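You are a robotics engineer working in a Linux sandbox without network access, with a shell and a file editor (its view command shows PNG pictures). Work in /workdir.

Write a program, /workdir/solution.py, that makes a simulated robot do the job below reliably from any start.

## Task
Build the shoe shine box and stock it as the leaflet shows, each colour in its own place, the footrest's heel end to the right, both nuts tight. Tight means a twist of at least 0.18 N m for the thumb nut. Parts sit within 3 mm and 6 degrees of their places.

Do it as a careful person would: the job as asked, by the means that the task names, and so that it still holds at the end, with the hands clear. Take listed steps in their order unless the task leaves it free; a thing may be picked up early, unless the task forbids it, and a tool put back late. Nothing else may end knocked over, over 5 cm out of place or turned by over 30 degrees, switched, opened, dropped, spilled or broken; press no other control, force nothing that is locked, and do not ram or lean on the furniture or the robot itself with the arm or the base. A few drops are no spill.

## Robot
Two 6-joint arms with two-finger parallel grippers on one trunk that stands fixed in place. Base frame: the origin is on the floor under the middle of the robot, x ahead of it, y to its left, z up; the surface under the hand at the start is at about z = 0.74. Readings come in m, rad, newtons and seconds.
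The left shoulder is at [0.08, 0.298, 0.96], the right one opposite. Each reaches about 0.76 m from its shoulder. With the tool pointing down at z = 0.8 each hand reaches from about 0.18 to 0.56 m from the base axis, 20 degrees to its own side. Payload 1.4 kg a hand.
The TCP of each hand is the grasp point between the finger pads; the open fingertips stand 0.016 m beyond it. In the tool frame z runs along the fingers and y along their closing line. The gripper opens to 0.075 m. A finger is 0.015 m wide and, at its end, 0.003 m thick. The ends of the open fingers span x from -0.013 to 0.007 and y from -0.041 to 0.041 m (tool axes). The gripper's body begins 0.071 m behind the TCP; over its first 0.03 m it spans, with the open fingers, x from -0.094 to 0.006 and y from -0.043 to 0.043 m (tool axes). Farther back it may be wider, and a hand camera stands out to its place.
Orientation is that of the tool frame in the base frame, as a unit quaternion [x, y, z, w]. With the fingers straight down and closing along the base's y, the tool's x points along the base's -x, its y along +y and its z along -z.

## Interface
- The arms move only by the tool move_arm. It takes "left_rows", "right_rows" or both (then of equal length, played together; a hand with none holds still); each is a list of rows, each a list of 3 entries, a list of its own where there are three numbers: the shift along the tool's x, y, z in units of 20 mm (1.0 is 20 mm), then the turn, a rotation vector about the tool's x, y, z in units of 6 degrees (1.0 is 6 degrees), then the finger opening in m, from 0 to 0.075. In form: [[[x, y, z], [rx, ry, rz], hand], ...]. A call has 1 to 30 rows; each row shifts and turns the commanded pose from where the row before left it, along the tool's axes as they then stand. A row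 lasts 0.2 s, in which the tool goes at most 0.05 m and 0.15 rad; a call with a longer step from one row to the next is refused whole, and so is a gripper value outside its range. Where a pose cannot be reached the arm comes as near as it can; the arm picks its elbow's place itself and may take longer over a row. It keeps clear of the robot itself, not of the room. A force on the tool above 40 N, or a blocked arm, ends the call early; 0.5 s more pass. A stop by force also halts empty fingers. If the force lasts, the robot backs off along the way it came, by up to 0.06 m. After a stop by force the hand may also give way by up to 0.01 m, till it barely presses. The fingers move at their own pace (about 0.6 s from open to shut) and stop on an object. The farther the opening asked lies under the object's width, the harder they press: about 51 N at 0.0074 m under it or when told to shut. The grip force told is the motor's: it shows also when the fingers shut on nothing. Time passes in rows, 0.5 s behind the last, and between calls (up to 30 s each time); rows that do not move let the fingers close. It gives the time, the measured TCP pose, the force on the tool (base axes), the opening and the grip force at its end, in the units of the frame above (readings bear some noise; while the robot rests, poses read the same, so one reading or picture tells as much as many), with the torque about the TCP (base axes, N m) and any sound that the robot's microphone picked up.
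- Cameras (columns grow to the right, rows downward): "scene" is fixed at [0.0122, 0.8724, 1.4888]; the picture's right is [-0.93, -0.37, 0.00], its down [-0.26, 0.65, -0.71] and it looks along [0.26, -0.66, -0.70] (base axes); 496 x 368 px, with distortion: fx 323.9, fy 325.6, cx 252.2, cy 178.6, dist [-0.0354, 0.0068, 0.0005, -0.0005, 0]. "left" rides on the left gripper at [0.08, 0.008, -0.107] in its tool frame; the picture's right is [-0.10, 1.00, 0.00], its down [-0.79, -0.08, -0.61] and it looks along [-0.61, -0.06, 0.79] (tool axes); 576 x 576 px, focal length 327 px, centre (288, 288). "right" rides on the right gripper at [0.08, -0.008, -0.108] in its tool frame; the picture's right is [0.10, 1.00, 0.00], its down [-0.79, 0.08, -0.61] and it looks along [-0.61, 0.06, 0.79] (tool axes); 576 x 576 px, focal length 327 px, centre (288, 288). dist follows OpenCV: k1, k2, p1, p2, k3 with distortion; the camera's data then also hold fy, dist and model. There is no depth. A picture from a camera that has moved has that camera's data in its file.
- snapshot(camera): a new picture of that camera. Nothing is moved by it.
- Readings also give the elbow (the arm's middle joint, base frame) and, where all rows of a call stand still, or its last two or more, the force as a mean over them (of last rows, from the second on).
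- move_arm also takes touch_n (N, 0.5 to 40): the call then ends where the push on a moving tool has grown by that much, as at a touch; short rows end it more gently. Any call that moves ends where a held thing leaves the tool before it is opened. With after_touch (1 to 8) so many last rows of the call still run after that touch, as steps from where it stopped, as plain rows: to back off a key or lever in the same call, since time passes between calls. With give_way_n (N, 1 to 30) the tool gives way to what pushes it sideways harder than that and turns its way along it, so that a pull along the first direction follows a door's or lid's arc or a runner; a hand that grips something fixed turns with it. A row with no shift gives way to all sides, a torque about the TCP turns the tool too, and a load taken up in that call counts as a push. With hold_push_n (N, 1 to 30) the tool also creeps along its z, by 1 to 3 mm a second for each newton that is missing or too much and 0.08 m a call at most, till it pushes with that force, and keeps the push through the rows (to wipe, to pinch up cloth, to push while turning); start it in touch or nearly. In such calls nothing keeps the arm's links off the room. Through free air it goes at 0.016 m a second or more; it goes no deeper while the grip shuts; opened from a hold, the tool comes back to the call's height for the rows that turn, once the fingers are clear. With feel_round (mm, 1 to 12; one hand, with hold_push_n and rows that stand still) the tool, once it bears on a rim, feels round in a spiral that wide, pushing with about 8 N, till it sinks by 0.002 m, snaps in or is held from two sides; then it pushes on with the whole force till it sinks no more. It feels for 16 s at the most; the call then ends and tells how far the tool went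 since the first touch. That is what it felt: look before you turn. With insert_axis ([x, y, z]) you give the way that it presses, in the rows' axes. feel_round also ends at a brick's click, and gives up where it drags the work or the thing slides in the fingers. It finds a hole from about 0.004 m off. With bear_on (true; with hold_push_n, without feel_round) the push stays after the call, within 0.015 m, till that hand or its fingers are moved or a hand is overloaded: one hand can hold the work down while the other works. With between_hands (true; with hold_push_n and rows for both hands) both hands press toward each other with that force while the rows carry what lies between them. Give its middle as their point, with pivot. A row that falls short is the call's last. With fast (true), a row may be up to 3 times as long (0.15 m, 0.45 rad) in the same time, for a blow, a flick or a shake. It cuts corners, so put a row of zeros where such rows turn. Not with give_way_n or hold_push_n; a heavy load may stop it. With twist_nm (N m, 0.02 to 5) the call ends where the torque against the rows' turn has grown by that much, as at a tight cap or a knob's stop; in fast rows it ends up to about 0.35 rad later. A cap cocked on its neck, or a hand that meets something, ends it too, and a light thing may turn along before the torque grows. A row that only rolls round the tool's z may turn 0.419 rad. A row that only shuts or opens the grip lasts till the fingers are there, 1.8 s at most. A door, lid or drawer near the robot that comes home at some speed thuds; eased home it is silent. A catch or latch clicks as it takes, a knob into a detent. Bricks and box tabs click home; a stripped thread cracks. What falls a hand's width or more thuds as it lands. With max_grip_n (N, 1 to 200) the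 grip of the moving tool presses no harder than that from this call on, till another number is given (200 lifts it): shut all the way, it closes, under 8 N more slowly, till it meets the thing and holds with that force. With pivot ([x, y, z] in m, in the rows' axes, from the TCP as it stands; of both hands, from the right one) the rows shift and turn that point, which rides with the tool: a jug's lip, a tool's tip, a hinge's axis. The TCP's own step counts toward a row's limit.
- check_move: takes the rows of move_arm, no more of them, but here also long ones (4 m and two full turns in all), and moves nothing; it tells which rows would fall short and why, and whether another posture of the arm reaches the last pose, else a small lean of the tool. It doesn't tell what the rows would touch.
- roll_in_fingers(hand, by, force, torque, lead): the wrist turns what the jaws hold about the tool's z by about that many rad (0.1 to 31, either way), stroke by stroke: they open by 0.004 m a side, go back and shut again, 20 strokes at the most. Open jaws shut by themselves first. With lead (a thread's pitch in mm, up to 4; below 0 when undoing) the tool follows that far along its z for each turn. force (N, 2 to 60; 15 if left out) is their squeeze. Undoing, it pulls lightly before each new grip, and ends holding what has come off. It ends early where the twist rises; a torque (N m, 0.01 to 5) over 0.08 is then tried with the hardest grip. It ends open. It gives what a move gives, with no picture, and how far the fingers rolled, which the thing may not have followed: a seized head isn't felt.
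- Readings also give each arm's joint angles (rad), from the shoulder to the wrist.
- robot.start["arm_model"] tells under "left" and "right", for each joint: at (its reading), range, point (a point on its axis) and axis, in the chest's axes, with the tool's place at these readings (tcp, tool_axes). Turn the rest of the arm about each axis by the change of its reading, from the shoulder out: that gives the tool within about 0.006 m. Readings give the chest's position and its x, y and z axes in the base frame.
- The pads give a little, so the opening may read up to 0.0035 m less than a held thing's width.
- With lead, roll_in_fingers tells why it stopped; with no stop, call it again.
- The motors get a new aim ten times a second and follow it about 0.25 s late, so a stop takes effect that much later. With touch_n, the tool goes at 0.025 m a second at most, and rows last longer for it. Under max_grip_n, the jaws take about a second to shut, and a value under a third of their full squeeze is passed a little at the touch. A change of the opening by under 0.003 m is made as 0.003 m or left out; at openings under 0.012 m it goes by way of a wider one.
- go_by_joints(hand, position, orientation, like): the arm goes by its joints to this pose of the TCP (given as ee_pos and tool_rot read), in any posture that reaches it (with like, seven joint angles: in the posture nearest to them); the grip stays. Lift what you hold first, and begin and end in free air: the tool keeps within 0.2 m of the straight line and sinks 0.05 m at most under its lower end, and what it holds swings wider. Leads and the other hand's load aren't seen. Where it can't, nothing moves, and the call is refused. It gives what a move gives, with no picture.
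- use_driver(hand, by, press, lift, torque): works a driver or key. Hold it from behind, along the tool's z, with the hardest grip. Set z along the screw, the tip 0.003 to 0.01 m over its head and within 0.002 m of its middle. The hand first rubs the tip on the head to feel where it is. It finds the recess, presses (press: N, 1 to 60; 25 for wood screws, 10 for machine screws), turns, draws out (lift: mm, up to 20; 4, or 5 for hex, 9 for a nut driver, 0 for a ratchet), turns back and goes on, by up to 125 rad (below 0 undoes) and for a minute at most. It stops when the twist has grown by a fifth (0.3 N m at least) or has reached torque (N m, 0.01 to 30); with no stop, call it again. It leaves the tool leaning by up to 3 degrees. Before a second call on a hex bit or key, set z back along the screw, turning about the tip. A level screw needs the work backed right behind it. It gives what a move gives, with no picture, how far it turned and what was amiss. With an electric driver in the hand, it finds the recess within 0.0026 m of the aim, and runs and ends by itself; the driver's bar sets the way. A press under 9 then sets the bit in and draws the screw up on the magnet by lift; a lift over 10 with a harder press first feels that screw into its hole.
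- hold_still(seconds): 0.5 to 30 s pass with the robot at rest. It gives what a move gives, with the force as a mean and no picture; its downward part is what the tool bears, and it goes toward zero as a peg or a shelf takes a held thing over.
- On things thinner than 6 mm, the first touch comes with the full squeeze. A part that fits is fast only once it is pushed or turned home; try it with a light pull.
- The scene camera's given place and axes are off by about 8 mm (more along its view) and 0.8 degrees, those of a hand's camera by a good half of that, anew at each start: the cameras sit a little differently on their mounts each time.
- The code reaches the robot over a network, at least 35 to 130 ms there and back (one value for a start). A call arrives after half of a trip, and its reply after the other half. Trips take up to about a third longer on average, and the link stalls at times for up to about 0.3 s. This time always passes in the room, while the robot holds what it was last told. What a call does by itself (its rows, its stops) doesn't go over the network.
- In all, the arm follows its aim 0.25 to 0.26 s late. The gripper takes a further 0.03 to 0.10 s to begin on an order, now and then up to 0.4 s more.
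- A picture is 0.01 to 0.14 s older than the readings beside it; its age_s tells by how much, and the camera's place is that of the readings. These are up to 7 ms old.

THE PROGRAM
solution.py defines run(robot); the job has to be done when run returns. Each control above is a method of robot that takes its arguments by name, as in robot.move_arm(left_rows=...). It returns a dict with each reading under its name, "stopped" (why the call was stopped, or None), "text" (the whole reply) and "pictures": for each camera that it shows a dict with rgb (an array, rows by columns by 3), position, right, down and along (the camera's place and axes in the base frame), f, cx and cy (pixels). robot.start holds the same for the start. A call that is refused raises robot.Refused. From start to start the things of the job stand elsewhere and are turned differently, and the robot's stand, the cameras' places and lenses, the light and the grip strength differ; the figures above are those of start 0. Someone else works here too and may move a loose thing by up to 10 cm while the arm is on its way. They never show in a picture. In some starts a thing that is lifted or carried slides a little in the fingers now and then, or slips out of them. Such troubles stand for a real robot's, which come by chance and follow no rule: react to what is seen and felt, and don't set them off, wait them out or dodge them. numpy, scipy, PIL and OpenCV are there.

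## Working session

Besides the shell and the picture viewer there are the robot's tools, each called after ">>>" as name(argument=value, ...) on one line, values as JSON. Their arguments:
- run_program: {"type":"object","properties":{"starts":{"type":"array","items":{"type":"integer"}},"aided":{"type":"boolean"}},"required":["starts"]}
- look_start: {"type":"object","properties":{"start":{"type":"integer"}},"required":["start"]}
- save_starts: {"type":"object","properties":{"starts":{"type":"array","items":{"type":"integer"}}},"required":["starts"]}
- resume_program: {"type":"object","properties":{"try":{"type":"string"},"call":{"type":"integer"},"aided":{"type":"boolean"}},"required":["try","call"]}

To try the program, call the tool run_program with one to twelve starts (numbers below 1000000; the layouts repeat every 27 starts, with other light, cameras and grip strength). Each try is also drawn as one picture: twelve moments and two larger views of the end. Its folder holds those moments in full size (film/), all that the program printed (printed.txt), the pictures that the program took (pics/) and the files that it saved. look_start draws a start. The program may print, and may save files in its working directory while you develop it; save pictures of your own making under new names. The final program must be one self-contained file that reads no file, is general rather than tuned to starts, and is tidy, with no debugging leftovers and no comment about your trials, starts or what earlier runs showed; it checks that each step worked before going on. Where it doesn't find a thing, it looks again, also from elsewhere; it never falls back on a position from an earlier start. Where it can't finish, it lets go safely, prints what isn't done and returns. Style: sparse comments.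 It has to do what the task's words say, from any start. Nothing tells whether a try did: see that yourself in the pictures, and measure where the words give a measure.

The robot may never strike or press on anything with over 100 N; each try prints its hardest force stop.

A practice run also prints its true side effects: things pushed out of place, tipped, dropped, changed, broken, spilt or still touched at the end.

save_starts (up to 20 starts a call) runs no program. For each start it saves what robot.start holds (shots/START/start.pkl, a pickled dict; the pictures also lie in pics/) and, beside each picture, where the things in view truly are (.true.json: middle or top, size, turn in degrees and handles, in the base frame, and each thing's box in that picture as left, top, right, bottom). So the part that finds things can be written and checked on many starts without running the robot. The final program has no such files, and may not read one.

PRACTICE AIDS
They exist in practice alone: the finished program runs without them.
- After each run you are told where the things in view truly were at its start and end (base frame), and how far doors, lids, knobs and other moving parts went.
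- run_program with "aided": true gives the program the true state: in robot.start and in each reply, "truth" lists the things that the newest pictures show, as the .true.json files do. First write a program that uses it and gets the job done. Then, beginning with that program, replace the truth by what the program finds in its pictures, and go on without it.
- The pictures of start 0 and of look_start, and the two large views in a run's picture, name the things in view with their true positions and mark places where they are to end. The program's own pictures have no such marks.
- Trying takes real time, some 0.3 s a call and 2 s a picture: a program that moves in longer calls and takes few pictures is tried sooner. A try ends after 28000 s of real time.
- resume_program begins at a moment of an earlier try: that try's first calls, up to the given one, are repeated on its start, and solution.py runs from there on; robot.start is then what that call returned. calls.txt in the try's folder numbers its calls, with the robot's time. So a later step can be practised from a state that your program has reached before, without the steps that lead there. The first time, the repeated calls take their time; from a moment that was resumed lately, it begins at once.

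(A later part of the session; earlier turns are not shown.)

```bash
cd /workdir; cat src/g_plan.py
```

```text
# ---------------------------------------------------------------- planning

PICK_GAP, FREE_GAP, BRINK = 0.012, 0.006, -0.232
Leg = namedtuple('Leg', 'merit arm grasp width skew twin spot taker', defaults=(None, None, (0, 0), np.eye(4), None, None))

# By how many degrees of lean and yaw the jaws may miss being square; shutting them squares the part.
SQUARE, SLIGHT, WIDE = ((0, 0),), ((0, 0), (-5, 0), (5, 0), (0, -5), (0, 5)), tuple(itertools.product((0, -12, 12), (0, -18, 18)))


class Trouble(Exception):
    """A step failed, and may be tried again."""


class Lost(Exception):
    """The job cannot go on."""


def least_gap(points, radii, bodies, cap=0.03):
    """For each row of balls, its distance from the table and the (shape, pose) bodies, up to the cap."""
    gaps = np.minimum(points[..., 2] - TABLE - radii, cap)
    radii = np.broadcast_to(radii, gaps.shape)
    lo, hi = points.min((0, 1)) - cap - radii.max(), points.max((0, 1)) + cap + radii.max()
    for shape, pose in bodies:
        middle, half = apply(pose, shape.middle), (shape.hi - shape.lo) / 2
        if np.all(np.abs(middle - (lo + hi) / 2) < (hi - lo) / 2 + np.abs(pose[:3, :3]) @ half):
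            local = (points - middle) @ pose[:3, :3]
            out = np.maximum(np.abs(local) - half, 0)
            outer = np.sqrt((out * out).sum(-1))
            near = outer - radii < gaps
            if near.any():
                d = shape.distance(local[near] + shape.middle)
                gaps[near] = np.minimum(gaps[near], np.where(d > 0, np.maximum(d, outer[near]), d) - radii[near])
    return gaps.min(1)


def skewed(tools, lean, yaw):
    if not lean and not yaw:
        return tools
    pads, tools = tools[..., :3, 3] + PAD * tools[..., :3, 2], np.array(tools)
    heading = about(2, np.arctan2(tools[..., 1, 1], tools[..., 0, 1]))
    tools[..., :3, :3] = about(2, yaw * DEG) @ heading @ about(1, lean * DEG) @ np.swapaxes(heading, -1, -2) @ tools[..., :3, :3]
    tools[..., :3, 3] = pads - PAD * tools[..., :3, 2]
    return tools


def opening_for(width, gap, skew):
    return min(width + gap + 0.0007 * math.hypot(*skew), OPEN)


@cache
def lookout_grid():
    """Joint angles from which a hand's camera overlooks the table."""
    poses = np.array([frame(R=turn(EZ * swing * DEG)) @ tool_down(out, 0, z, yaw, pitch)
                      for swing in range(-65, 61, 12) for out in (0.17, 0.23, 0.29, 0.35, 0.41, 0.47) for z in (0.0, 0.07)
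                      for yaw in range(-100, 101, 25) for pitch in (0, 12, 24, 36)])
    angles, room = solve_chain(poses)
    return angles[room > 0.1]


@cache
def make_zone(radius_mm, height_mm):
    s = Shape(None)
    s.rod(0, 0, 0, height_mm, radius_mm, ends=(0, 0), weight=0)
    return s.done()


@cache
def make_unseen():
    """Where things may stand before they have been found."""
    s = Shape(None)
    s.block(100, 1000, -900, 900, 740, 895, edges=False)
    s.block(640, 1000, -500, 500, 740, 1010, edges=False)
    s.solid([(x, y, z) for x, y in ((-200, -720), (1000, -390), (1000, -1200), (-200, -1200)) for z in (740, 1700)])
    return s.done()


@cache
def make_fence():
    """What lies beyond the right end of the table, in the aisle's frame."""
    s = Shape(None)
    s.block(-1000, 1000, -1400, -750, 0, 1000, edges=False)
    return s.done()


class Planner(World):
    surveyed, daring, rng = False, False, np.random.default_rng(0)

    def solids(self, *but):
        fence = [(make_fence(), self.aisle)] if self.surveyed else []
        return [(t.shape, t.pose) for t in self.known(*but)] + [(make_trunk(), np.eye(4))] + fence

    def obstacles(self, arm, *but):
        unseen = [] if self.surveyed else [(make_unseen(), np.eye(4))]
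        return self.solids(arm.held, *but) + unseen + self.other(arm).bodies(radius_mm=54)

    def clearance(self, arm, angles, bodies, gap=None):
        """How far the arm, with what it holds, keeps from the bodies at each row of joint angles."""
        T, joints, axes = chain(angles)
        balls = hand_balls(round((arm.gap if gap is None else gap) / MM))
        if arm.held:
            skin = apply(arm.held.local, arm.held.shape.skin[:160])
            balls = np.vstack([balls, np.c_[skin, np.full(len(skin), 2 * MM)]])
        links = [joints[:, 2] + k * (joints[:, 3] - joints[:, 2]) for k in np.linspace(0, 1, 6)] + [joints[:, 4] + MOTOR * axes[:, 4]]
        points = np.concatenate([carried(T, balls[:, :3]), np.stack(links, 1)], 1)
        return least_gap(apply(arm.stand, points), np.r_[balls[:, 3], [0.045] * len(links)], bodies)

    def lifted(self, arm, angles, height):
        """Joint angles that hold the hand higher, tipped outward where it must be."""
        T, axis = raised(arm.tool_at(angles), height), chain(angles)[2][1]
        options, room = arm.solve(np.array([nudged(T, np.r_[0, 0, 0, -axis * tip * DEG]) for tip in range(0, 50, 4)]))
        return np.clip(options[np.argmax(np.minimum(room, 0.04))], *arm.limits(0.02))

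    def route(self, arm, goal, gap, wary=(), margin=0.022):
        """Corners of a free way to the goal's joint angles."""
        start, bodies, rng = arm.angles, self.obstacles(arm) + list(wary), np.random.default_rng(0)
        ends = self.clearance(arm, np.array([start, goal]), bodies, gap)

        def shortfall(vias):
            path = between([start] + vias + [goal])
            way = np.r_[0, np.cumsum(np.linalg.norm(np.diff(chain(path)[0][:, :3, 3], axis=0), axis=1))]
            need = np.minimum(margin, np.minimum(ends[0] + 0.15 * way, ends[1] + 0.15 * (way[-1] - way)) - 0.002)
            return (need - self.clearance(arm, path, bodies, gap)).max()

        def candidates():
            yield []
            lifts = sorted(itertools.product((0, 0.025, 0.05, 0.09, 0.14), repeat=2), key=sum)[1:]
            for a, b in lifts:
                yield [self.lifted(arm, angles, h) for angles, h in ((start, a), (goal, b)) if h]
            for _ in range(120):
                a, b = (self.lifted(arm, angles, rng.uniform(0, 0.15)) for angles in (start, goal))
                middle = np.clip((a + b) / 2 + rng.normal(size=6) * (0.3, 0.25, 0.2, 0.15, 0.1, 0.4), *arm.limits(0.05))
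                yield [a, self.lifted(arm, middle, rng.uniform(0, 0.08)), b]

        best = margin - 0.007, None
        for vias in candidates():
            best = min(best, (shortfall(vias), vias), key=lambda b: b[0])
            if best[0] <= 0:
                break
        if best[1] is None and wary:
            return self.route(arm, goal, gap)
        if best[1] is None:
            raise Trouble(f'no free way for the {arm.name} arm')
        return np.array(best[1] + [goal])

    def lookout(self, arm, points, views, near, face=None):
        """Joint angles from which the points, or their face, are best seen in a way that the views do not yet show."""
        angles = lookout_grid()
        tools = arm.tool_at(angles)
        cameras = tools @ arm.lens
        rays = points - cameras[:, None, :3, 3]
        x, far = rays @ cameras[:, :3, :3], np.linalg.norm(rays, axis=2)
        u, v = (x[..., k] / np.maximum(x[..., 2], 0.01) for k in (0, 1))
        worth = ((np.abs(u) < 0.8) & (v > -0.8) & (v < np.where(np.abs(u) < 0.17 * (not arm.held), 0.25, -0.17))) / np.maximum(far, near) ** 1.5
        if face is not None:
            worth *= (rays @ face / far) ** 2
        for view in views:
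            angle = np.arccos(np.clip((rays * unit(points - view.eye)).sum(2) / far, -1, 1))
            worth *= 1 - view.sees(points, view.robot(), 15) * np.clip(0.95 - angle, 0.3, 1)
            worth[np.linalg.norm(cameras[:, :3, 3] - view.eye, axis=1) < 0.05] *= 0.3
        merit = worth.mean(1) * (1 - 0.04 * np.abs(angles - arm.angles).sum(1))
        merit[(tools[:, 0, 3] > 0.5) | (tools[:, 1, 3] * arm.side < 0.0)] = 0
        order = np.argsort(-merit)[:240]
        free = np.minimum(self.clearance(arm, angles[order], self.obstacles(arm), OPEN), 0.025)
        order = order[free >= free.max()][:30]

        def unhidden(k):
            hidden = [shape.hides(apply(inv(T), cameras[k, :3, 3]), apply(inv(T), points), 0) for shape, T in self.other(arm).bodies()]
            return merit[k] * (1 - np.any(hidden, 0).mean())

        return angles[max(order, key=unhidden)]

    def hand_fit(self, arm, part, grips, pose, gap, skews=SQUARE, gone=()):
        """For each of the grips, how well it suits the part at this pose (below zero: not at all), and with which skew and twin."""
        square = pose @ part.twins[:, None] @ grips.grasps
        tools = np.array([skewed(square, *skew) for skew in skews])
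        room = np.minimum(arm.solve(tools)[1], arm.solve(raised(tools, 0.03))[1] + 0.03)
        least_room, least_free = (0.02, -0.0015) if part.holder or self.daring else (0.05, 0.0009)
        merit = np.where((room > least_room) & (np.abs(square[..., 2, 1]) < 0.7), 0.3 + np.minimum(room, 0.3), -1.0)
        bodies = self.solids(part, *gone) + [(part.shape, pose)] * (len(grips.widths) > 1)
        for k, (lean, yaw) in enumerate(skews):
            for width in np.unique(grips.widths):
                balls = hand_balls(round(opening_for(width, gap, (lean, yaw)) / MM))
                for height, worth in ((0, 70), (0.01, 20), (0.035, 20)):
                    ok = (merit[k] > 0) & (grips.widths == width)
                    if ok.any():
                        free = least_gap(carried(raised(tools[k][ok], height), balls[:, :3]), balls[:, 3] * 1.06, bodies, 0.006)
                        merit[k][ok] = np.where(free > least_free, merit[k][ok] + free * worth, -1)
            merit[k] *= 1 - 0.012 * math.hypot(lean, yaw) - 0.001 * (lean ** 2 + yaw ** 2)
        merit = merit.reshape(-1, len(grips.widths))
        return (merit.max(0), *np.divmod(merit.argmax(0), part.folds))

    def free_spots(self, part):
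        """Poses in which the part can stand clear of everything else."""
        gaps, skin = self.floor_plan(part), part.shape.skin
        yaws = np.arange(0, 2 * math.pi / part.folds - 0.01, math.pi / 6)
        poses = np.array([flat(x, y, 0, yaw) for x in np.arange(0.24, 0.64, 0.02) for y in np.arange(-0.5, 0.51, 0.02) for yaw in yaws])
        poses = poses[gaps(carried(poses, skin[:60])).min(1) > 0.014]
        poses[:, 2, 3] = [self.ground(xy) for xy in poses[:, :2, 3]]
        return poses

    def choices(self, part):
        """The grips and skews with which the part may be taken as it lies."""
        if part.holder:
            return Grips(inv(part.local)[None], np.array([part.holder.gap]), np.zeros(1)), SQUARE
        skews = SQUARE if part.folds == ROUND and part.upright else WIDE if self.daring else SLIGHT
        return part.usual if part.upright and not self.daring else part.spare, skews

    def ease(self, part, pose, gone=()):
        """How well a hand can take the part at this pose; below zero: not at all."""
        grips, skews = self.choices(part)
        return max(self.hand_fit(arm, part, grips, pose, PICK_GAP, skews, gone)[0].max() for arm in self.arms)

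    def blocker(self, part, end):
        """A part that has to be set aside before a hand can take or push this one, or put it at the end."""
        movable = [p for p in self.known(part) if p in self.parts and (p.seat is None or p.kind in STOCK)]

        def fewest(pose, works):
            middle = apply(pose, part.shape.middle)
            near = sorted(movable, key=lambda p: np.linalg.norm(apply(p.pose, p.shape.skin) - middle - 0.03 * EZ, axis=1).min())[:4]
            return next((gone for n in range(3) for gone in itertools.combinations(near, n) if works(gone)), None)

        gone = fewest(part.pose, lambda gone: self.ease(part, part.pose, gone) > 0)
        if gone is None:
            gone = fewest(part.pose, lambda gone: self.plan_push(part, gone))
        gone = gone or fewest(end, lambda gone: any(self.hand_fit(arm, part, part.usual, end, FREE_GAP, SQUARE, gone)[0].max() > 0 for arm in self.arms))
        return gone[0] if gone else None

    def swings(self, part):
        """Ways to swing a block by a square push near the end of a side: its poses, the spots pushed and the way they face."""
        centre, half = apply(part.pose, part.shape.middle), (part.shape.hi - part.shape.lo) / 2
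        sides = (part.pose[:3, :3] * half).T[np.argsort(np.abs(part.pose[2, :3]))[:2]] * (1, 1, 0)
        for (a, b), i, j in itertools.product((sides, sides[::-1]), (1, -1), (1, -1)):
            face, lever = i * a, j * (b - 0.01 * unit(b))
            pivot = frame(centre - lever * (a @ a + b @ b) / (lever @ lever))
            step = np.sign(cross(face, lever)[2]) * 0.01 / norm(centre + lever - pivot[:3, 3])
            moves = np.array([pivot @ flat(0, 0, 0, k * step) @ inv(pivot) for k in range(-1, 14)])
            for n in (4, 5, 7, 9, 11, 13, 15):
                yield moves[:n] @ part.pose, carried(moves[:n], (centre + face + lever)[None])[:, 0], moves[:n, :3, :3] @ unit(face)

    def pusher(self, arm, part, bodies, poses, spots, faces):
        """Poses of the shut tool that keep its tip on the spots or hooked over the edge above them, and their merit."""
        balls, heights = hand_balls(0), apply(part.pose, part.shape.skin)[:, 2]
        tips, rest, floor, top = balls[balls[:, 2] > -0.002], balls[:, 2] < -0.008, heights.min(), heights.max()
        heading = math.atan2(*(spots[0] - arm.stand[:3, 3])[1::-1]) / DEG
        ups = (0.018, 0.026, 0.034, 0.042) + (top - floor - 0.0065, top - floor - 0.01) * (part.kind == 'carton')
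        options = np.array(list(itertools.product(ups, range(-40, 41, 10), (0, 20, 35, 45, 55, 62, 68, 75), (0, -45, 45, -80, 80))))
        tools = np.array([[tool_down(0, 0, 0, heading + yaw, tilt) @ flat(0, 0, 0, roll * DEG)] * len(spots) for _, yaw, tilt, roll in options])
        tools[..., 2, 3] += floor + options[:, :1] - (tools[..., 2, :3] @ tips[:, :3].T - tips[:, 3]).min(2)
        hooked, points = floor + options[:, 0] > top - 0.011, carried(tools[:, 0], tips[:, :3])
        proud = np.where(points[..., 2:] - 0.8 * tips[:, 3:] < top, points @ -faces.T + tips[:, 3:], -1)
        touching = np.take_along_axis(points, proud.argmax(1)[..., None], 1)
        tools[..., :2, 3] += (spots + tips[proud.argmax(1), 3:] * faces - touching)[..., :2]
        tools[hooked, 0] = (tools[hooked, 0] + 3 * tools[hooked, 1]) / 4
        room = np.minimum(arm.solve(tools)[1].min(1), arm.solve(raised(tools[:, 0], 0.03))[1] + 0.03)
        tipping = np.where(hooked, 1.8 - 80 * (top - floor - options[:, 0]), options[:, 0] / ((spots[1] - apply(part.pose, part.shape.middle)) @ faces[1]))
        free = np.where((room > 0.04) & (tipping < 1.6) & (~hooked | ((tools[:, 0, :3, 2] @ faces.T).min(1) > 0.2)), 0.004, -1)
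        for k in range(0, len(spots), 2):
            if (ok := free > 0).any():
                points = carried(tools[ok, k], balls[:, :3])
                free[ok] = np.min([free[ok], least_gap(points, balls[:, 3], bodies, 0.008) - 0.004,
                                   least_gap(points[:, rest], balls[rest, 3], [(part.shape, poses[k])], 0.004) + 0.0005], 0)
        merit = np.where(free > 0, 1 + np.minimum(room, 0.25) + 60 * free - 0.5 * tipping - 0.001 * np.abs(options[:, 3]), -1)
        return merit.max(), tools[merit.argmax()]

    def stretch(self, pose):
        """How much too far out a wrist has to go to take a block lengthwise."""
        return max(min(norm((apply(pose, k * EX) - arm.stand[:3, 3])[:2]) for arm in self.arms for k in (0.17, -0.17)) - 0.53, 0)

    def plan_push(self, part, gone=()):
        """The arm, tool poses and part poses of a push that makes an awkward block easier to take; None if there is none."""
        def worth(pose):
            return max(self.ease(part, pose, gone), 0) - 15 * self.stretch(pose)

        if part.holder or part.kind not in LOOSE or (now := worth(part.pose)) > 0.55:
            return None
        gaps, options = self.floor_plan(part, *gone), []
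        for poses, spots, faces in self.swings(part):
            if gaps(carried(poses[2:], part.shape.skin[:60])).min() > 0.006 and (gain := worth(poses[-1]) - now) > 0.2:
                for arm in self.arms:
                    merit, tools = self.pusher(arm, part, self.solids(part, *gone), poses, spots, faces)
                    options += [(2 * gain + merit - 0.01 * len(poses), arm, tools, poses[1:])] if merit > 0 else []
        return max(options, key=lambda option: option[0])[1:] if options else None

    def roomy_spots(self, part):
        spots = self.free_spots(part)
        out = np.min([np.linalg.norm(spots[:, :2, 3] - arm.stand[:2, 3], axis=1) for arm in self.arms], 0)
        cost = 0.5 * np.abs(out - 0.35) + 0.1 * np.linalg.norm(spots[:, :2, 3] - part.pose[:2, 3], axis=1) + self.rng.uniform(0, 0.02, len(spots))
        return spots[np.argsort(cost - np.minimum(self.floor_plan(part)(spots[:, :3, 3]), 0.11))[:20]]

    def lying_spots(self, part):
        """Roomy spots with the part on one of its sides."""
        rests = [frame(R=turn(axis * k * math.pi / 2)) @ frame(-part.shape.middle) for axis in (EX, EY) for k in (1, -1)]
        return [spot @ raised(rest, -apply(rest, part.shape.skin)[:, 2].min()) for spot in self.roomy_spots(part)[:10] for rest in rests]

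    def plan(self, part, end, stops, direct=True):
        """The next leg of the part's way: to the end, to a spot where it is taken anew, or into the other hand."""
        holder, (grips, skews) = part.holder, self.choices(part)
        if holder:
            picks = {arm: (np.array([1.0 if arm is holder else -1.0]), [0], [0]) for arm in self.arms}
        else:
            picks = {arm: self.hand_fit(arm, part, grips, part.pose, PICK_GAP, skews) for arm in self.arms}
        ends = {arm: self.hand_fit(arm, part, part.usual, end, FREE_GAP)[0] - part.usual.costs for arm in self.arms}
        able = [arm for arm in self.arms if picks[arm][0].max() > 0]

        def first_leg(pose, spot):
            legs = [Leg(-9, None)]
            for arm in able:
                (pick, skew, here), (place, _, there) = picks[arm], self.hand_fit(arm, part, grips, pose, FREE_GAP)
                merit = np.where(np.minimum(pick, place) > 0, pick + place - grips.costs, -9)
                k = merit.argmax()
                twin = part.twins[here[k]]
                legs.append(Leg(merit[k], arm, twin @ grips.grasps[k], grips.widths[k], skews[skew[k]], part.twins[there[k]] @ inv(twin), spot))
            return max(legs, key=lambda leg: leg.merit)

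        def second_leg(spot):
            fits = [(self.hand_fit(arm, part, part.usual, spot, PICK_GAP)[0], ends[arm]) for arm in self.arms]
            return max(np.where((pick > 0) & (place + part.usual.costs > 0), pick + place, -9).max() for pick, place in fits)

        def reached(arm, poses, grasps):
            return (arm.solve(poses[:, None, None] @ part.twins[::part.folds // 6 or 1, None] @ grasps)[1] > 0.1).any(1)

        leg = first_leg(end, None) if direct else Leg(-9, None)
        best = leg.merit + 0.5, leg
        if leg.merit > (0 if holder else 1.1):
            return leg
        spots = self.free_spots(part)
        first = second = np.full(len(spots), 9.0)
        for arm in able:
            ok = picks[arm][0] > 0
            first = np.minimum(first, np.where(reached(arm, spots, grips.grasps[ok]), grips.costs[ok], 9).min(1))
        for arm in self.arms:
            ok = ends[arm] + part.usual.costs > 0
            second = np.minimum(second, np.where(reached(arm, spots, part.usual.grasps[ok]), part.usual.costs[ok], 9).min(1, initial=9))
        crowd = np.maximum(0.06 - self.floor_plan(part)(spots[:, :3, 3]), 0)
        detour = sum(np.linalg.norm(spots[:, :2, 3] - T[:2, 3], axis=1) for T in (part.pose, end))
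        order = np.argsort(0.5 * first + second + 6 * crowd + detour + self.rng.uniform(0, 0.25, len(spots)))
        lying = self.lying_spots(part) if holder and self.daring else []
        for k, spot in enumerate([*stops, *spots[order[:24]], *lying]):
            leg = first_leg(spot, spot)
            if leg.merit > -9:
                merit = min(leg.merit + 1.5, second_leg(spot)) + 0.3 * (leg.merit - 1.5) + 0.6 * (k < len(stops))
                best = max(best, (max(merit, -8), leg), key=lambda option: option[0])
        if best[0] <= -8:
            legs = [self.handover(arm, part, grips, picks[arm], skews, ends[self.other(arm)]) for arm in able]
            best = max([best] + [(leg.merit, leg) for leg in legs], key=lambda option: option[0])
        return best[1]

    def handover(self, giver, part, grips, picks, skews, ends):
        """The best leg that holds the part out in the air for the other hand."""
        taker, (pick, skew, here), back = self.other(giver), picks, frame(-0.04 * EZ)
        angles = self.rng.uniform(*giver.limits(0.15), (150000, 6))
        tools = giver.tool_at(angles)
        ok = (np.abs(tools[:, :3, 3] - (0.38, 0, 0.97)) < (0.13, 0.16, 0.08)).all(1) & (tools[:, 2, 2] < 0.3)
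        angles, tools, options = angles[ok][:1200], tools[ok][:1200], []
        gives, takes = (np.argsort(-merit - self.rng.uniform(0, 0.4, len(merit))) for merit in (pick - grips.costs, ends + 0.1 * -part.usual.costs))
        for k in [k for k in gives if pick[k] > 0][:14]:
            grasp, hand = part.twins[here[k]] @ grips.grasps[k], make_hand(round(grips.widths[k] / MM) + 8)
            for j, twin in itertools.product(takes[:16], part.twins[::part.folds // 8 or 1]):
                D, balls = inv(grasp) @ twin @ part.usual.grasps[j], hand_balls(round((part.usual.widths[j] + PICK_GAP) / MM))
                points = carried(raised(np.array([D, D @ back, inv(back) @ D]), 2), balls[:, :3])
                free = least_gap(points, balls[:, 3], [(shape, flat(0, 0, 2)) for shape in (hand, make_stalk())], 0.015).min()
                if free > 0.003:
                    room = np.minimum(np.minimum(taker.solve(tools @ D)[1], taker.solve(tools @ D @ back)[1]), giver.solve(tools @ back)[1])
                    for i in np.argsort(-room)[:3]:
                        if room[i] > 0.1:
                            merit = pick[k] - grips.costs[k] + 0.5 * ends[j] + 60 * free + 2 * min(room[i], 0.3)
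                            options.append((merit, k, grasp, i, D, part.usual.widths[j]))
        fixed = self.solids(part)
        for merit, k, grasp, i, D, width in sorted(options, key=lambda option: -option[0])[:150]:
            pose, theirs = tools[i] @ inv(grasp), taker.solve(np.array([tools[i] @ D, tools[i] @ D @ back]))[0]
            if min(self.clearance(giver, angles[i:i + 1], fixed)[0], self.clearance(taker, theirs, fixed).min(),
                   self.clearance(taker, theirs, giver.bodies(angles[i], 50)[2:]).min(),
                   least_gap(apply(pose, part.shape.skin)[None], np.zeros(1), fixed)[0]) > 0.025:
                return Leg(merit, giver, grasp, grips.widths[k], skews[skew[k]], spot=pose, taker=Leg(merit, taker, grasp @ D, width))
        return Leg(-9, None)

    def box_berth(self):
        """The pose, facing the robot, in which both arms reach the box best."""
        gaps, rim = self.floor_plan(self.box, *self.parts, front=BRINK), self.box.shape.skin
        poses = self.aisle @ np.array([flat(x, y, 0, yaw * DEG) for x in np.arange(-0.12, 0.1, 0.005)
                                       for y in np.arange(-0.04, 0.041, 0.01) for yaw in range(-114, -65, 4)])
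        poses = np.concatenate([poses, [self.box.pose]])
        free, askew = gaps(carried(poses, rim)).min(1), wrap(np.arctan2(poses[:, 1, 0], poses[:, 0, 0]) + math.pi / 2)
        cost = 60 * np.maximum(0.016 - free, 0) + 20 * (free < 0.007) + askew ** 2
        for arm in self.arms:
            own, far, front = np.moveaxis(carried(poses, np.array([(-0.153, 0, 0), (0.14, -0.03, 0), (0.12, -0.063, 0)]) * (arm.side, 1, 1)), 1, 0)
            own, far = (np.linalg.norm((p - arm.stand[:3, 3])[:, :2], axis=1) for p in (own, far))
            cost += 150 * np.maximum(own - 0.4, 0) ** 2 + 10 * np.maximum(far - 0.5, 0) ** 2 + 100 * np.maximum(0.32 - front[:, 0], 0) ** 2
        cost[-1] -= 0.2
        return poses[cost.argmin()]

    def box_path(self, goal, gaps):
        """Poses through which the box slides to the goal, and how far they keep from other things."""
        rng, rim = np.random.default_rng(0), self.box.shape.skin[:200]
        a = np.r_[self.box.pose[:2, 3], yaw_of(self.box.pose)]
        b = np.r_[goal[:2, 3], a[2] + wrap(yaw_of(goal) - a[2])]
        best = -np.inf, None, None
        for trial in range(400):
            spot = apply(self.aisle, rng.normal(size=3) * (0.03, 0.02, 0))[:2]
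            vias = [np.r_[spot, a[2] + k * (b[2] - a[2])] for k in np.sort(rng.choice([0, 0.1, 0.25, 0.75, 0.9, 1], trial % 3, False))]
            way = between(np.array([a] + vias + [b]) * (1, 1, 0.16), 0.008)
            poses = np.tile(flat(0, 0, TABLE), (len(way), 1, 1))
            poses[:, :2, 3], poses[:, :3, :3] = way[:, :2], about(2, way[:, 2] / 0.16)
            free = gaps(carried(poses, rim)).min(1)
            least = (free + np.maximum(0.015 - free[0] - 0.002 * np.arange(len(free)), 0)).min()
            merit = min(least, 0.016) + 0.1 * np.minimum(free, 0.03).mean() - 0.0001 * len(way)
            best = max(best, (merit, poses, least), key=lambda row: row[0])
        return best[1:]

    def box_grip(self, path):
        """The arm and grasp that take the box farthest along the path, and how far."""
        options, (grasps, widths, costs) = [], self.box.usual
        for arm in self.arms:
            fit = self.hand_fit(arm, self.box, self.box.usual, path[0], PICK_GAP)[0] - costs
            room = arm.solve(path[:, None] @ grasps)[1]
            lasts = np.cumprod(room > 0.08, axis=0).sum(0)
            options += [(lasts[k] / len(path) + 0.2 * fit[k], arm, k, lasts[k]) for k in np.flatnonzero((fit > 0) & (lasts > 1))]
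        best = 0, None, None, 0
        for merit, arm, k, lasts in sorted(options, key=lambda o: -o[0])[:40]:
            if merit > best[0]:
                angles = arm.solve(path[:lasts] @ grasps[k])[0]
                free = np.cumprod(self.clearance(arm, angles, self.solids(self.box, *self.cargo), widths[k]) > 0.008).sum()
                best = max(best, (merit - (lasts - free) / len(path), arm, k, free), key=lambda o: o[0])
        if best[3] < 2:
            raise Trouble('the box cannot be reached')
        return best[1:]
```

```bash
cd /workdir; cat src/h_job.py
```

```text
# ---------------------------------------------------------------- handling

def patch(pose, x0, x1, y0, y1, step=0.05):
    return apply(pose, np.array([(x, y, 0.03) for x in np.arange(x0, x1 + 0.001, step) for y in np.arange(y0, y1 + 0.001, step)]))


class Handler(Planner):
    def go(self, arm, path, pace, **options):
        stopped = arm.glide(path, pace, **options)
        if stopped:
            raise Trouble(f'the {arm.name} arm was stopped: {stopped}')

    def travel(self, arm, angles, opening=None, wary=()):
        self.go(arm, self.route(arm, angles, max(arm.gap, opening or 0), wary), 0.034, opening=opening)

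    def slide(self, arm, *poses, pace=0.02, **options):
        self.go(arm, arm.line(*poses), pace, **options)

    def rise(self, arm, height):
        self.slide(arm, arm.tool_at(self.lifted(arm, arm.angles, height)), pace=0.025)

    def park(self, arm):
        home = arm.solve(tool_down(0.25, 0.44 * arm.side, 1.02, 20 * arm.side, 8))[0]
        if np.abs(home - arm.angles).max() > 0.1:
            self.travel(arm, home)

    def overlook(self, arm, points, views, count, near=0.33):
        self.park(self.other(arm))
        for _ in range(count):
            self.travel(arm, self.lookout(arm, points, views, near), None if arm.held else OPEN)
            views.append(self.picture(arm))
            for thing in [self.box] + self.trays if self.surveyed else ():
                self.track(views[-1], thing)

    def survey(self):
        views = []
        for arm in self.arms:
            arm.anchor()
            self.belief.reset(arm.hand.span, spread(0.2, 0.2, 0.05, 0.05))
        for _ in range(3):
            for arm in self.arms:
                own = [v for v in views if v.arm is arm]
                self.overlook(arm, patch(flat(0, 0.1 * arm.side, TABLE), 0.3, 0.65, -0.3, 0.3), own, 4, 0.5)
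                arm.white = table_colour(own)
                views += own[-4:]
            if self.find_box(views):
                self.revisit(views, [self.box])
                if self.find_trays(views):
                    break
        else:
            raise Trouble('the box and the trays were not found')
        for arm, tray in zip(self.arms[::-1], self.trays[::-1]):
            self.overlook(arm, patch(tray.pose, -0.2, 0.3, -0.15, 0.15), views, 4)
        self.calibrate(views)
        for _ in range(3):
            self.find_parts(views)
            for arm in self.arms if any(p.local is None for p in self.parts) else ():
                self.overlook(arm, patch(self.aisle, -0.15, 0.35, *sorted((0, 0.6 * arm.side))), views, 3)
        self.surveyed = True
        return views

    def find_parts(self, views):
        missing = [p for p in self.parts if p.local is None]
        for part in missing * 2:
            if part.local is None:
                self.find(part, views, (self.aisle, -0.19, 0.42, -0.65, 0.65))
        for kind in {'brush', 'jar'} & {p.kind for p in missing}:
            self.tell_colours(kind, views)

    def lose(self, part):
        part.last, part.seat = apply(part.pose, part.shape.middle), None
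        if part.holder:
            part.holder.held = None
        part.parent = part.local = None

    def seek(self, part):
        """Look for a part around where it last was, farther and farther out."""
        around, views = self.aisle[:3, 3] if part.last is None else part.last, []
        arms = sorted(self.arms, key=lambda arm: norm(around - arm.stand[:3, 3]))
        for reach, count in ((0.05, 1), (0.09, 2), (0.2, 2), (0.3, 2)):
            for arm in arms[:count]:
                self.overlook(arm, patch(flat(*around[:2], TABLE), *(-1.6 * reach, 1.6 * reach) * 2, 0.4 * reach), views, 4 - count // 2, 0.24)
            found = self.find(part, views, (frame(around), *(-0.07 - 2 * reach, 0.07 + 2 * reach) * 2), around, reach)
            save(f'seek{CALLS[0]}', (self, views, part))
            if found:
                return
        raise Lost(f'the {part.name} was not found')

    def seek_box(self):
        views = []
        for arm in self.arms * 2:
            self.overlook(arm, patch(self.box.pose, -0.2, 0.2, -0.15, 0.15), views, 2, 0.4)
            if self.track(views[-1], self.box, 0.65, spread(4, 0, 0, 2)) or (self.find_box(views) and self.track(views[-1], self.box)):
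                return
        raise Lost('the box was not found')

    def approach(self, arm, part, tool, opening):
        """Go above the tool's pose and look at the part from there; tells how far above."""
        self.park(self.other(arm))
        top = apply(part.pose, part.shape.skin)[:, 2].max()
        hover = max(0.04, top - tool[2, 3] + 0.035)
        zone = make_zone(round(100 + part.shape.reach / MM), round((top - TABLE) / MM - 10)), flat(*part.pose[:2, 3], TABLE)
        self.travel(arm, self.lifted(arm, arm.solve(tool)[0], hover), opening, [zone])
        view = self.picture(arm)
        for thing in self.trays + [self.box] * (part is not self.box):
            self.track(view, thing)
        if not self.track(view, part, 0.5, part.doubt(6, 1, 1 if part.upright else 4, 5) + part.lengthwise(part.pose)):
            self.seek_box() if part is self.box else self.lose(part)
            raise Trouble(f'the {part.name} is not where it was')
        return hover

    def push(self, part, arm, tools, poses):
        hover = self.approach(arm, part, tools[0], 0)
        moved = flat(*part.pose[:2, 3], 0, offset(part.pose, poses[0])[5]) @ flat(*-poses[0, :2, 3], 0)
        self.slide(arm, raised(moved @ tools[0], 0.6 * hover), moved @ tools[0])
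        log('at push', offset(arm.pose, moved @ tools[0]) * 1e3, part.pose[:3, 3] * 1e3, yaw_of(part.pose) / DEG)
        self.slide(arm, *moved @ tools[1:], moved @ tools[-2], pace=0.008, learn=False)
        self.put(part, moved @ poses[-1], part.doubt(5, 0.5, 0.5, 6))
        self.rise(arm, hover)
        self.see_landed(self.picture(arm), part, moved @ poses)
        log('pushed', part.local is not None and offset(part.pose, moved @ poses[-1]) * 1e3)

    def grasp(self, arm, part, grasp, width, skew=(0, 0)):
        opening = opening_for(width, PICK_GAP, skew)
        hover = self.approach(arm, part, skewed(part.pose @ grasp, *skew), opening)
        tool = skewed(part.pose @ grasp, *skew)
        shallow = apply(tool, TIP * EZ)[2] - self.ground(tool[:2, 3]) < 0.002 and part.kind != 'nut'
        self.slide(arm, raised(tool, 0.6 * hover), raised(tool, -0.002 * shallow))
        miss = offset(arm.pose, tool)
        log('at grasp', part.name, miss * 1e3)
        if 0.003 < norm(miss[:3]) < 0.008 or (part.kind == 'nut' and norm(miss[:3]) > 0.002):
            self.slide(arm, raised(tool, 0.006), tool, pace=0.008)
            log('again', offset(arm.pose, tool) * 1e3)
        if norm(offset(arm.pose, tool)[:3]) < 0.008:
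            arm.grip(0, max_grip_n=part.squeeze)
        log('gripped', arm.gap * 1e3, arm.squeeze, offset(arm.pose, tool) * 1e3)
        if arm.opening or not -min(0.005, width / 2) < arm.gap - width < 0.005:
            arm.anchor()
            arm.grip(opening)
            self.rise(arm, hover)
            self.seek_box() if part is self.box else self.lose(part)
            raise Trouble(f'the {part.name} was missed')

    def move_box(self):
        """Slide the box to where both arms reach it."""
        goal, (grasps, widths, _) = self.box_berth(), self.box.usual
        d = offset(goal, self.box.pose)
        log('box off', d * 1e3)
        if norm(d[:3]) < 0.012 and abs(d[5]) < 4 * DEG:
            self.berth = self.box.pose
            return True
        path, free = self.box_path(goal, self.floor_plan(self.box, *self.cargo, front=BRINK))
        arm, k, count = self.box_grip(path)
        log('path', len(path), free * 1e3, arm.name, k // 14, k % 14, count)
        self.grasp(arm, self.box, grasps[k], widths[k])
        if norm(offset(path[0], self.box.pose)[:3]) < 0.015:
            hold = inv(self.box.pose) @ arm.pose
            stopped = arm.glide(arm.solve(path[1:count] @ hold)[0], 0.016, learn=False)
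            aim = end = path[count - 1] @ hold
            for _ in range(3):
                d = offset(end, arm.pose) * (1, 1, 0, 0, 0, 1)
                log('dragged', offset(end, arm.pose) * 1e3, arm.force)
                if stopped or norm(d[:3]) > 0.04 or (norm(d[:3]) < 0.004 and abs(d[5]) < 1.5 * DEG):
                    break
                aim = nudged(aim, d)
                stopped = arm.glide(arm.line(aim), 0.016, learn=False)
            arm.anchor()
            pose = arm.pose @ inv(hold)
            self.put(self.box, flat(*pose[:2, 3], TABLE, yaw_of(pose)), spread(6, 0, 0, 3))
        arm.grip(widths[k] + PICK_GAP)
        self.rise(arm, 0.07)
        if not self.track(self.picture(arm), self.box, slack=spread(15, 0, 0, 8)):
            self.seek_box()

    def take_hold(self, arm, part, grasp, scale):
        slip = offset(inv(arm.pose) @ part.pose @ grasp, np.eye(4)) * (1, 0, 1, 0, 1, 0)
        self.put(part, arm.pose @ nudged(np.eye(4), slip) @ inv(grasp), np.zeros((6, 6)), arm)
        arm.held, part.seat, part.holds, part.unsure = part, None, [part.local], False
        self.loosen_in_hand(part, scale)

    def pick(self, part, leg):
        self.grasp(leg.arm, part, leg.grasp, leg.width, leg.skew)
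        self.take_hold(leg.arm, part, leg.grasp, 2 if any(leg.skew) or not part.upright else 1)
        self.rise(leg.arm, 0.04)
        self.follow(self.picture(leg.arm), part)
        log('in hand', offset(part.local @ leg.grasp, np.eye(4)) * 1e3)

    def loosen_in_hand(self, part, scale):
        M = moved_to(part.local[:3, 3], PAD * EZ)
        self.belief.widen(part.span, M @ np.diag([1.2 * MM, 0.3 * MM, 1.2 * MM, 0.4 * DEG, 1.5 * DEG, 0.5 * DEG]) ** 2 @ M.T * scale ** 2)

    def follow(self, view, part):
        """Fit a held part, which may have slid or swung in the fingers; tells whether it fits, or None if it is hidden."""
        arm = part.holder
        if arm.gap < 0.002:
            raise Trouble(f'the {part.name} slipped out')
        tool, own, holds = arm.pose, view.arm is arm, part.holds + [part.local]
        pads, across = apply(tool, PAD * EZ), tool[:3, 1]

        def handicap(pose):
            slips = [offset(pose @ inv(hold) @ frame(PAD * EZ), tool @ frame(PAD * EZ)) for hold in holds]
            return min(15 * max(norm(d[:3]) - 0.009, 0) + max(norm(d[3:]) - 0.1, 0.25 * norm(d[3:])) for d in slips)

        down, leans = across * across[2] - EZ, (0, -4, 4, -8, 8) if part.kind == 'dauber' else (0,)
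        starts = [frame(pads + down * sink, turn((across * swing + cross(across, down) * lean) * DEG)) @ frame(-pads) @ part.pose
                  for sink in (0, 0.007, 0.014) for swing in (-18, -9, 0, 9, 18) for lean in leans[:1 if sink else 5]]
        starts += [tool @ hold for hold in part.holds]
        M = moved_to(part.pose[:3, 3], pads) @ np.kron(np.eye(2), tool[:3, :3])
        S = M @ np.diag([3.5 * MM, 0.4 * MM, 3.5 * MM, 1 * DEG, 4 * DEG, 1 * DEG]) ** 2 @ M.T
        # A hand's own camera sees a divider edge on.
        moved = not (own and part.kind in DIVIDERS) and self.refit(view, part, starts, S, handicap)
        fits = self.track(view, part, 0.4)
        part.holds, part.unsure = holds if moved else part.holds, own and (part.unsure or moved or fits is False)
        return fits

    def observe(self, arm, mates=(), strained=False, across=False):
        """Look at the held part and the box; tells whether the box is where it was."""
        view, part = self.picture(arm, strained), arm.held
        seen = self.track(view, self.box, 0.45, spread(2, 0, 0, 1))
        for thing in self.trays + list(mates):
            self.track(view, thing)
        fits = self.follow(view, part)
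        if seen is not False and (across or part.unsure) and not self.look_across(part, mates) and fits is False:
            part.local = part.holds[0]
            raise Trouble(f'the {part.name} has shifted in the fingers')
        return seen

    def side_view(self, arm, part, face):
        self.travel(arm, self.lookout(arm, apply(part.pose, part.shape.skin[:30]), [], 0.16, face), OPEN)
        return self.picture(arm)

    def look_across(self, part, mates):
        """Let the other hand's camera tell what the holder's hardly can: how far off the part is, and how it is tilted."""
        arm, fits = self.other(part.holder), None
        with suppress(Trouble):
            view = self.side_view(arm, part, part.holder.pose[:3, 1])
            if self.track(view, self.box, 0.45) is not False:
                for thing in self.trays + list(mates):
                    self.track(view, thing)
                fits = self.follow(view, part)
        self.park(arm)
        return fits

    def see_landed(self, view, part, landings):
        """See whether the part stayed where it was let go, or sank to one of the landings."""
        before = part.pose
        if self.track(view, self.box, 0.45, spread(2, 0, 0, 1)) is False and part.parent is self.box:
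            return self.seek_box()
        for tray in self.trays:
            self.track(view, tray)
        self.refit(view, part, part.pose @ inv(before) @ landings, part.doubt(1, 1, 1, 1))
        if self.track(view, part, 0.5, part.doubt(3, 3, 2, 3)) is False:
            self.lose(part)

    def release(self, part, base, landings):
        arm, drop = part.holder, landings[0][2, 3] - part.pose[2, 3]
        down = abs(drop) < 0.0045
        self.put(part, raised(part.pose, drop * down), part.doubt(1.5, 0.6 if down else 1.5, 1.5, 1.5), base)
        arm.held, bodies, width = None, self.obstacles(arm, part), arm.gap
        gaps = [g for g in (0.02, 0.014, 0.01) if self.clearance(arm, arm.angles[None], bodies, min(width + g, OPEN))[0] > 0.0012]
        arm.grip(width + (gaps + [FREE_GAP])[0])
        self.rise(arm, max(0.035, apply(part.pose, part.shape.skin)[:, 2].max() - arm.pose[2, 3] + 0.03))
        self.see_landed(self.picture(arm), part, landings)
        if part.kind in DIVIDERS and part.parent is self.box:
            self.loosen(part, spread(0.3, 1, 0.5, 0))
            self.see_landed(self.side_view(arm, part, part.pose[:3, 1]), part, landings)

    def put_down(self, part, spot):
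        arm = part.holder
        self.travel(arm, self.lifted(arm, arm.solve(raised(spot, 0.005) @ inv(part.local))[0], 0.028))
        try:
            self.observe(arm)
        except Trouble:
            if arm.gap < 0.002:
                raise
        self.slide(arm, raised(spot, 0.008) @ inv(part.local), raised(spot, -0.003) @ inv(part.local), pace=0.008)
        arm.anchor()
        self.release(part, None, [spot])

    def hand_over(self, part, leg):
        giver, (_, taker, grasp, width) = leg.arm, leg.taker[:4]
        self.travel(giver, giver.solve(leg.spot @ leg.grasp)[0])
        self.follow(self.picture(giver), part)
        self.travel(taker, taker.solve(part.pose @ grasp @ frame(-0.04 * EZ))[0], width + PICK_GAP)
        if self.track(self.picture(taker), part, 0.45, part.doubt(3, 3, 2, 2)) is False or giver.gap < 0.002:
            raise Trouble(f'the {part.name} is not where it should be held')
        self.slide(taker, part.pose @ grasp @ frame(-0.025 * EZ), part.pose @ grasp, pace=0.012)
        log('taking', offset(taker.pose, part.pose @ grasp) * 1e3)
        taker.grip(0, max_grip_n=part.squeeze)
        log('taken', taker.gap * 1e3, giver.gap * 1e3)
        if not -min(0.005, width / 2) < taker.gap - width < 0.005:
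            taker.grip(width + PICK_GAP)
            self.slide(taker, taker.pose @ frame(-0.04 * EZ))
            raise Trouble(f'the {part.name} was missed')
        self.take_hold(taker, part, grasp, 2.5)
        giver.held = None
        giver.grip(giver.gap + 0.008)
        self.slide(giver, giver.pose @ frame(-0.04 * EZ), pace=0.012)
        self.park(giver)
        self.follow(self.picture(taker), part)

    def regain(self):
        """After trouble: stop pushing, see what is still held and get clear."""
        for arm in self.arms:
            arm.anchor()
            if arm.held and arm.gap < 0.002:
                self.lose(arm.held)
            if not arm.held and not arm.opening:
                arm.grip(arm.gap + PICK_GAP)
            if self.clearance(arm, arm.angles[None], self.obstacles(arm))[0] < 0.012:
                arm.glide(arm.line(arm.tool_at(self.lifted(arm, arm.angles, 0.045))), 0.015)
```

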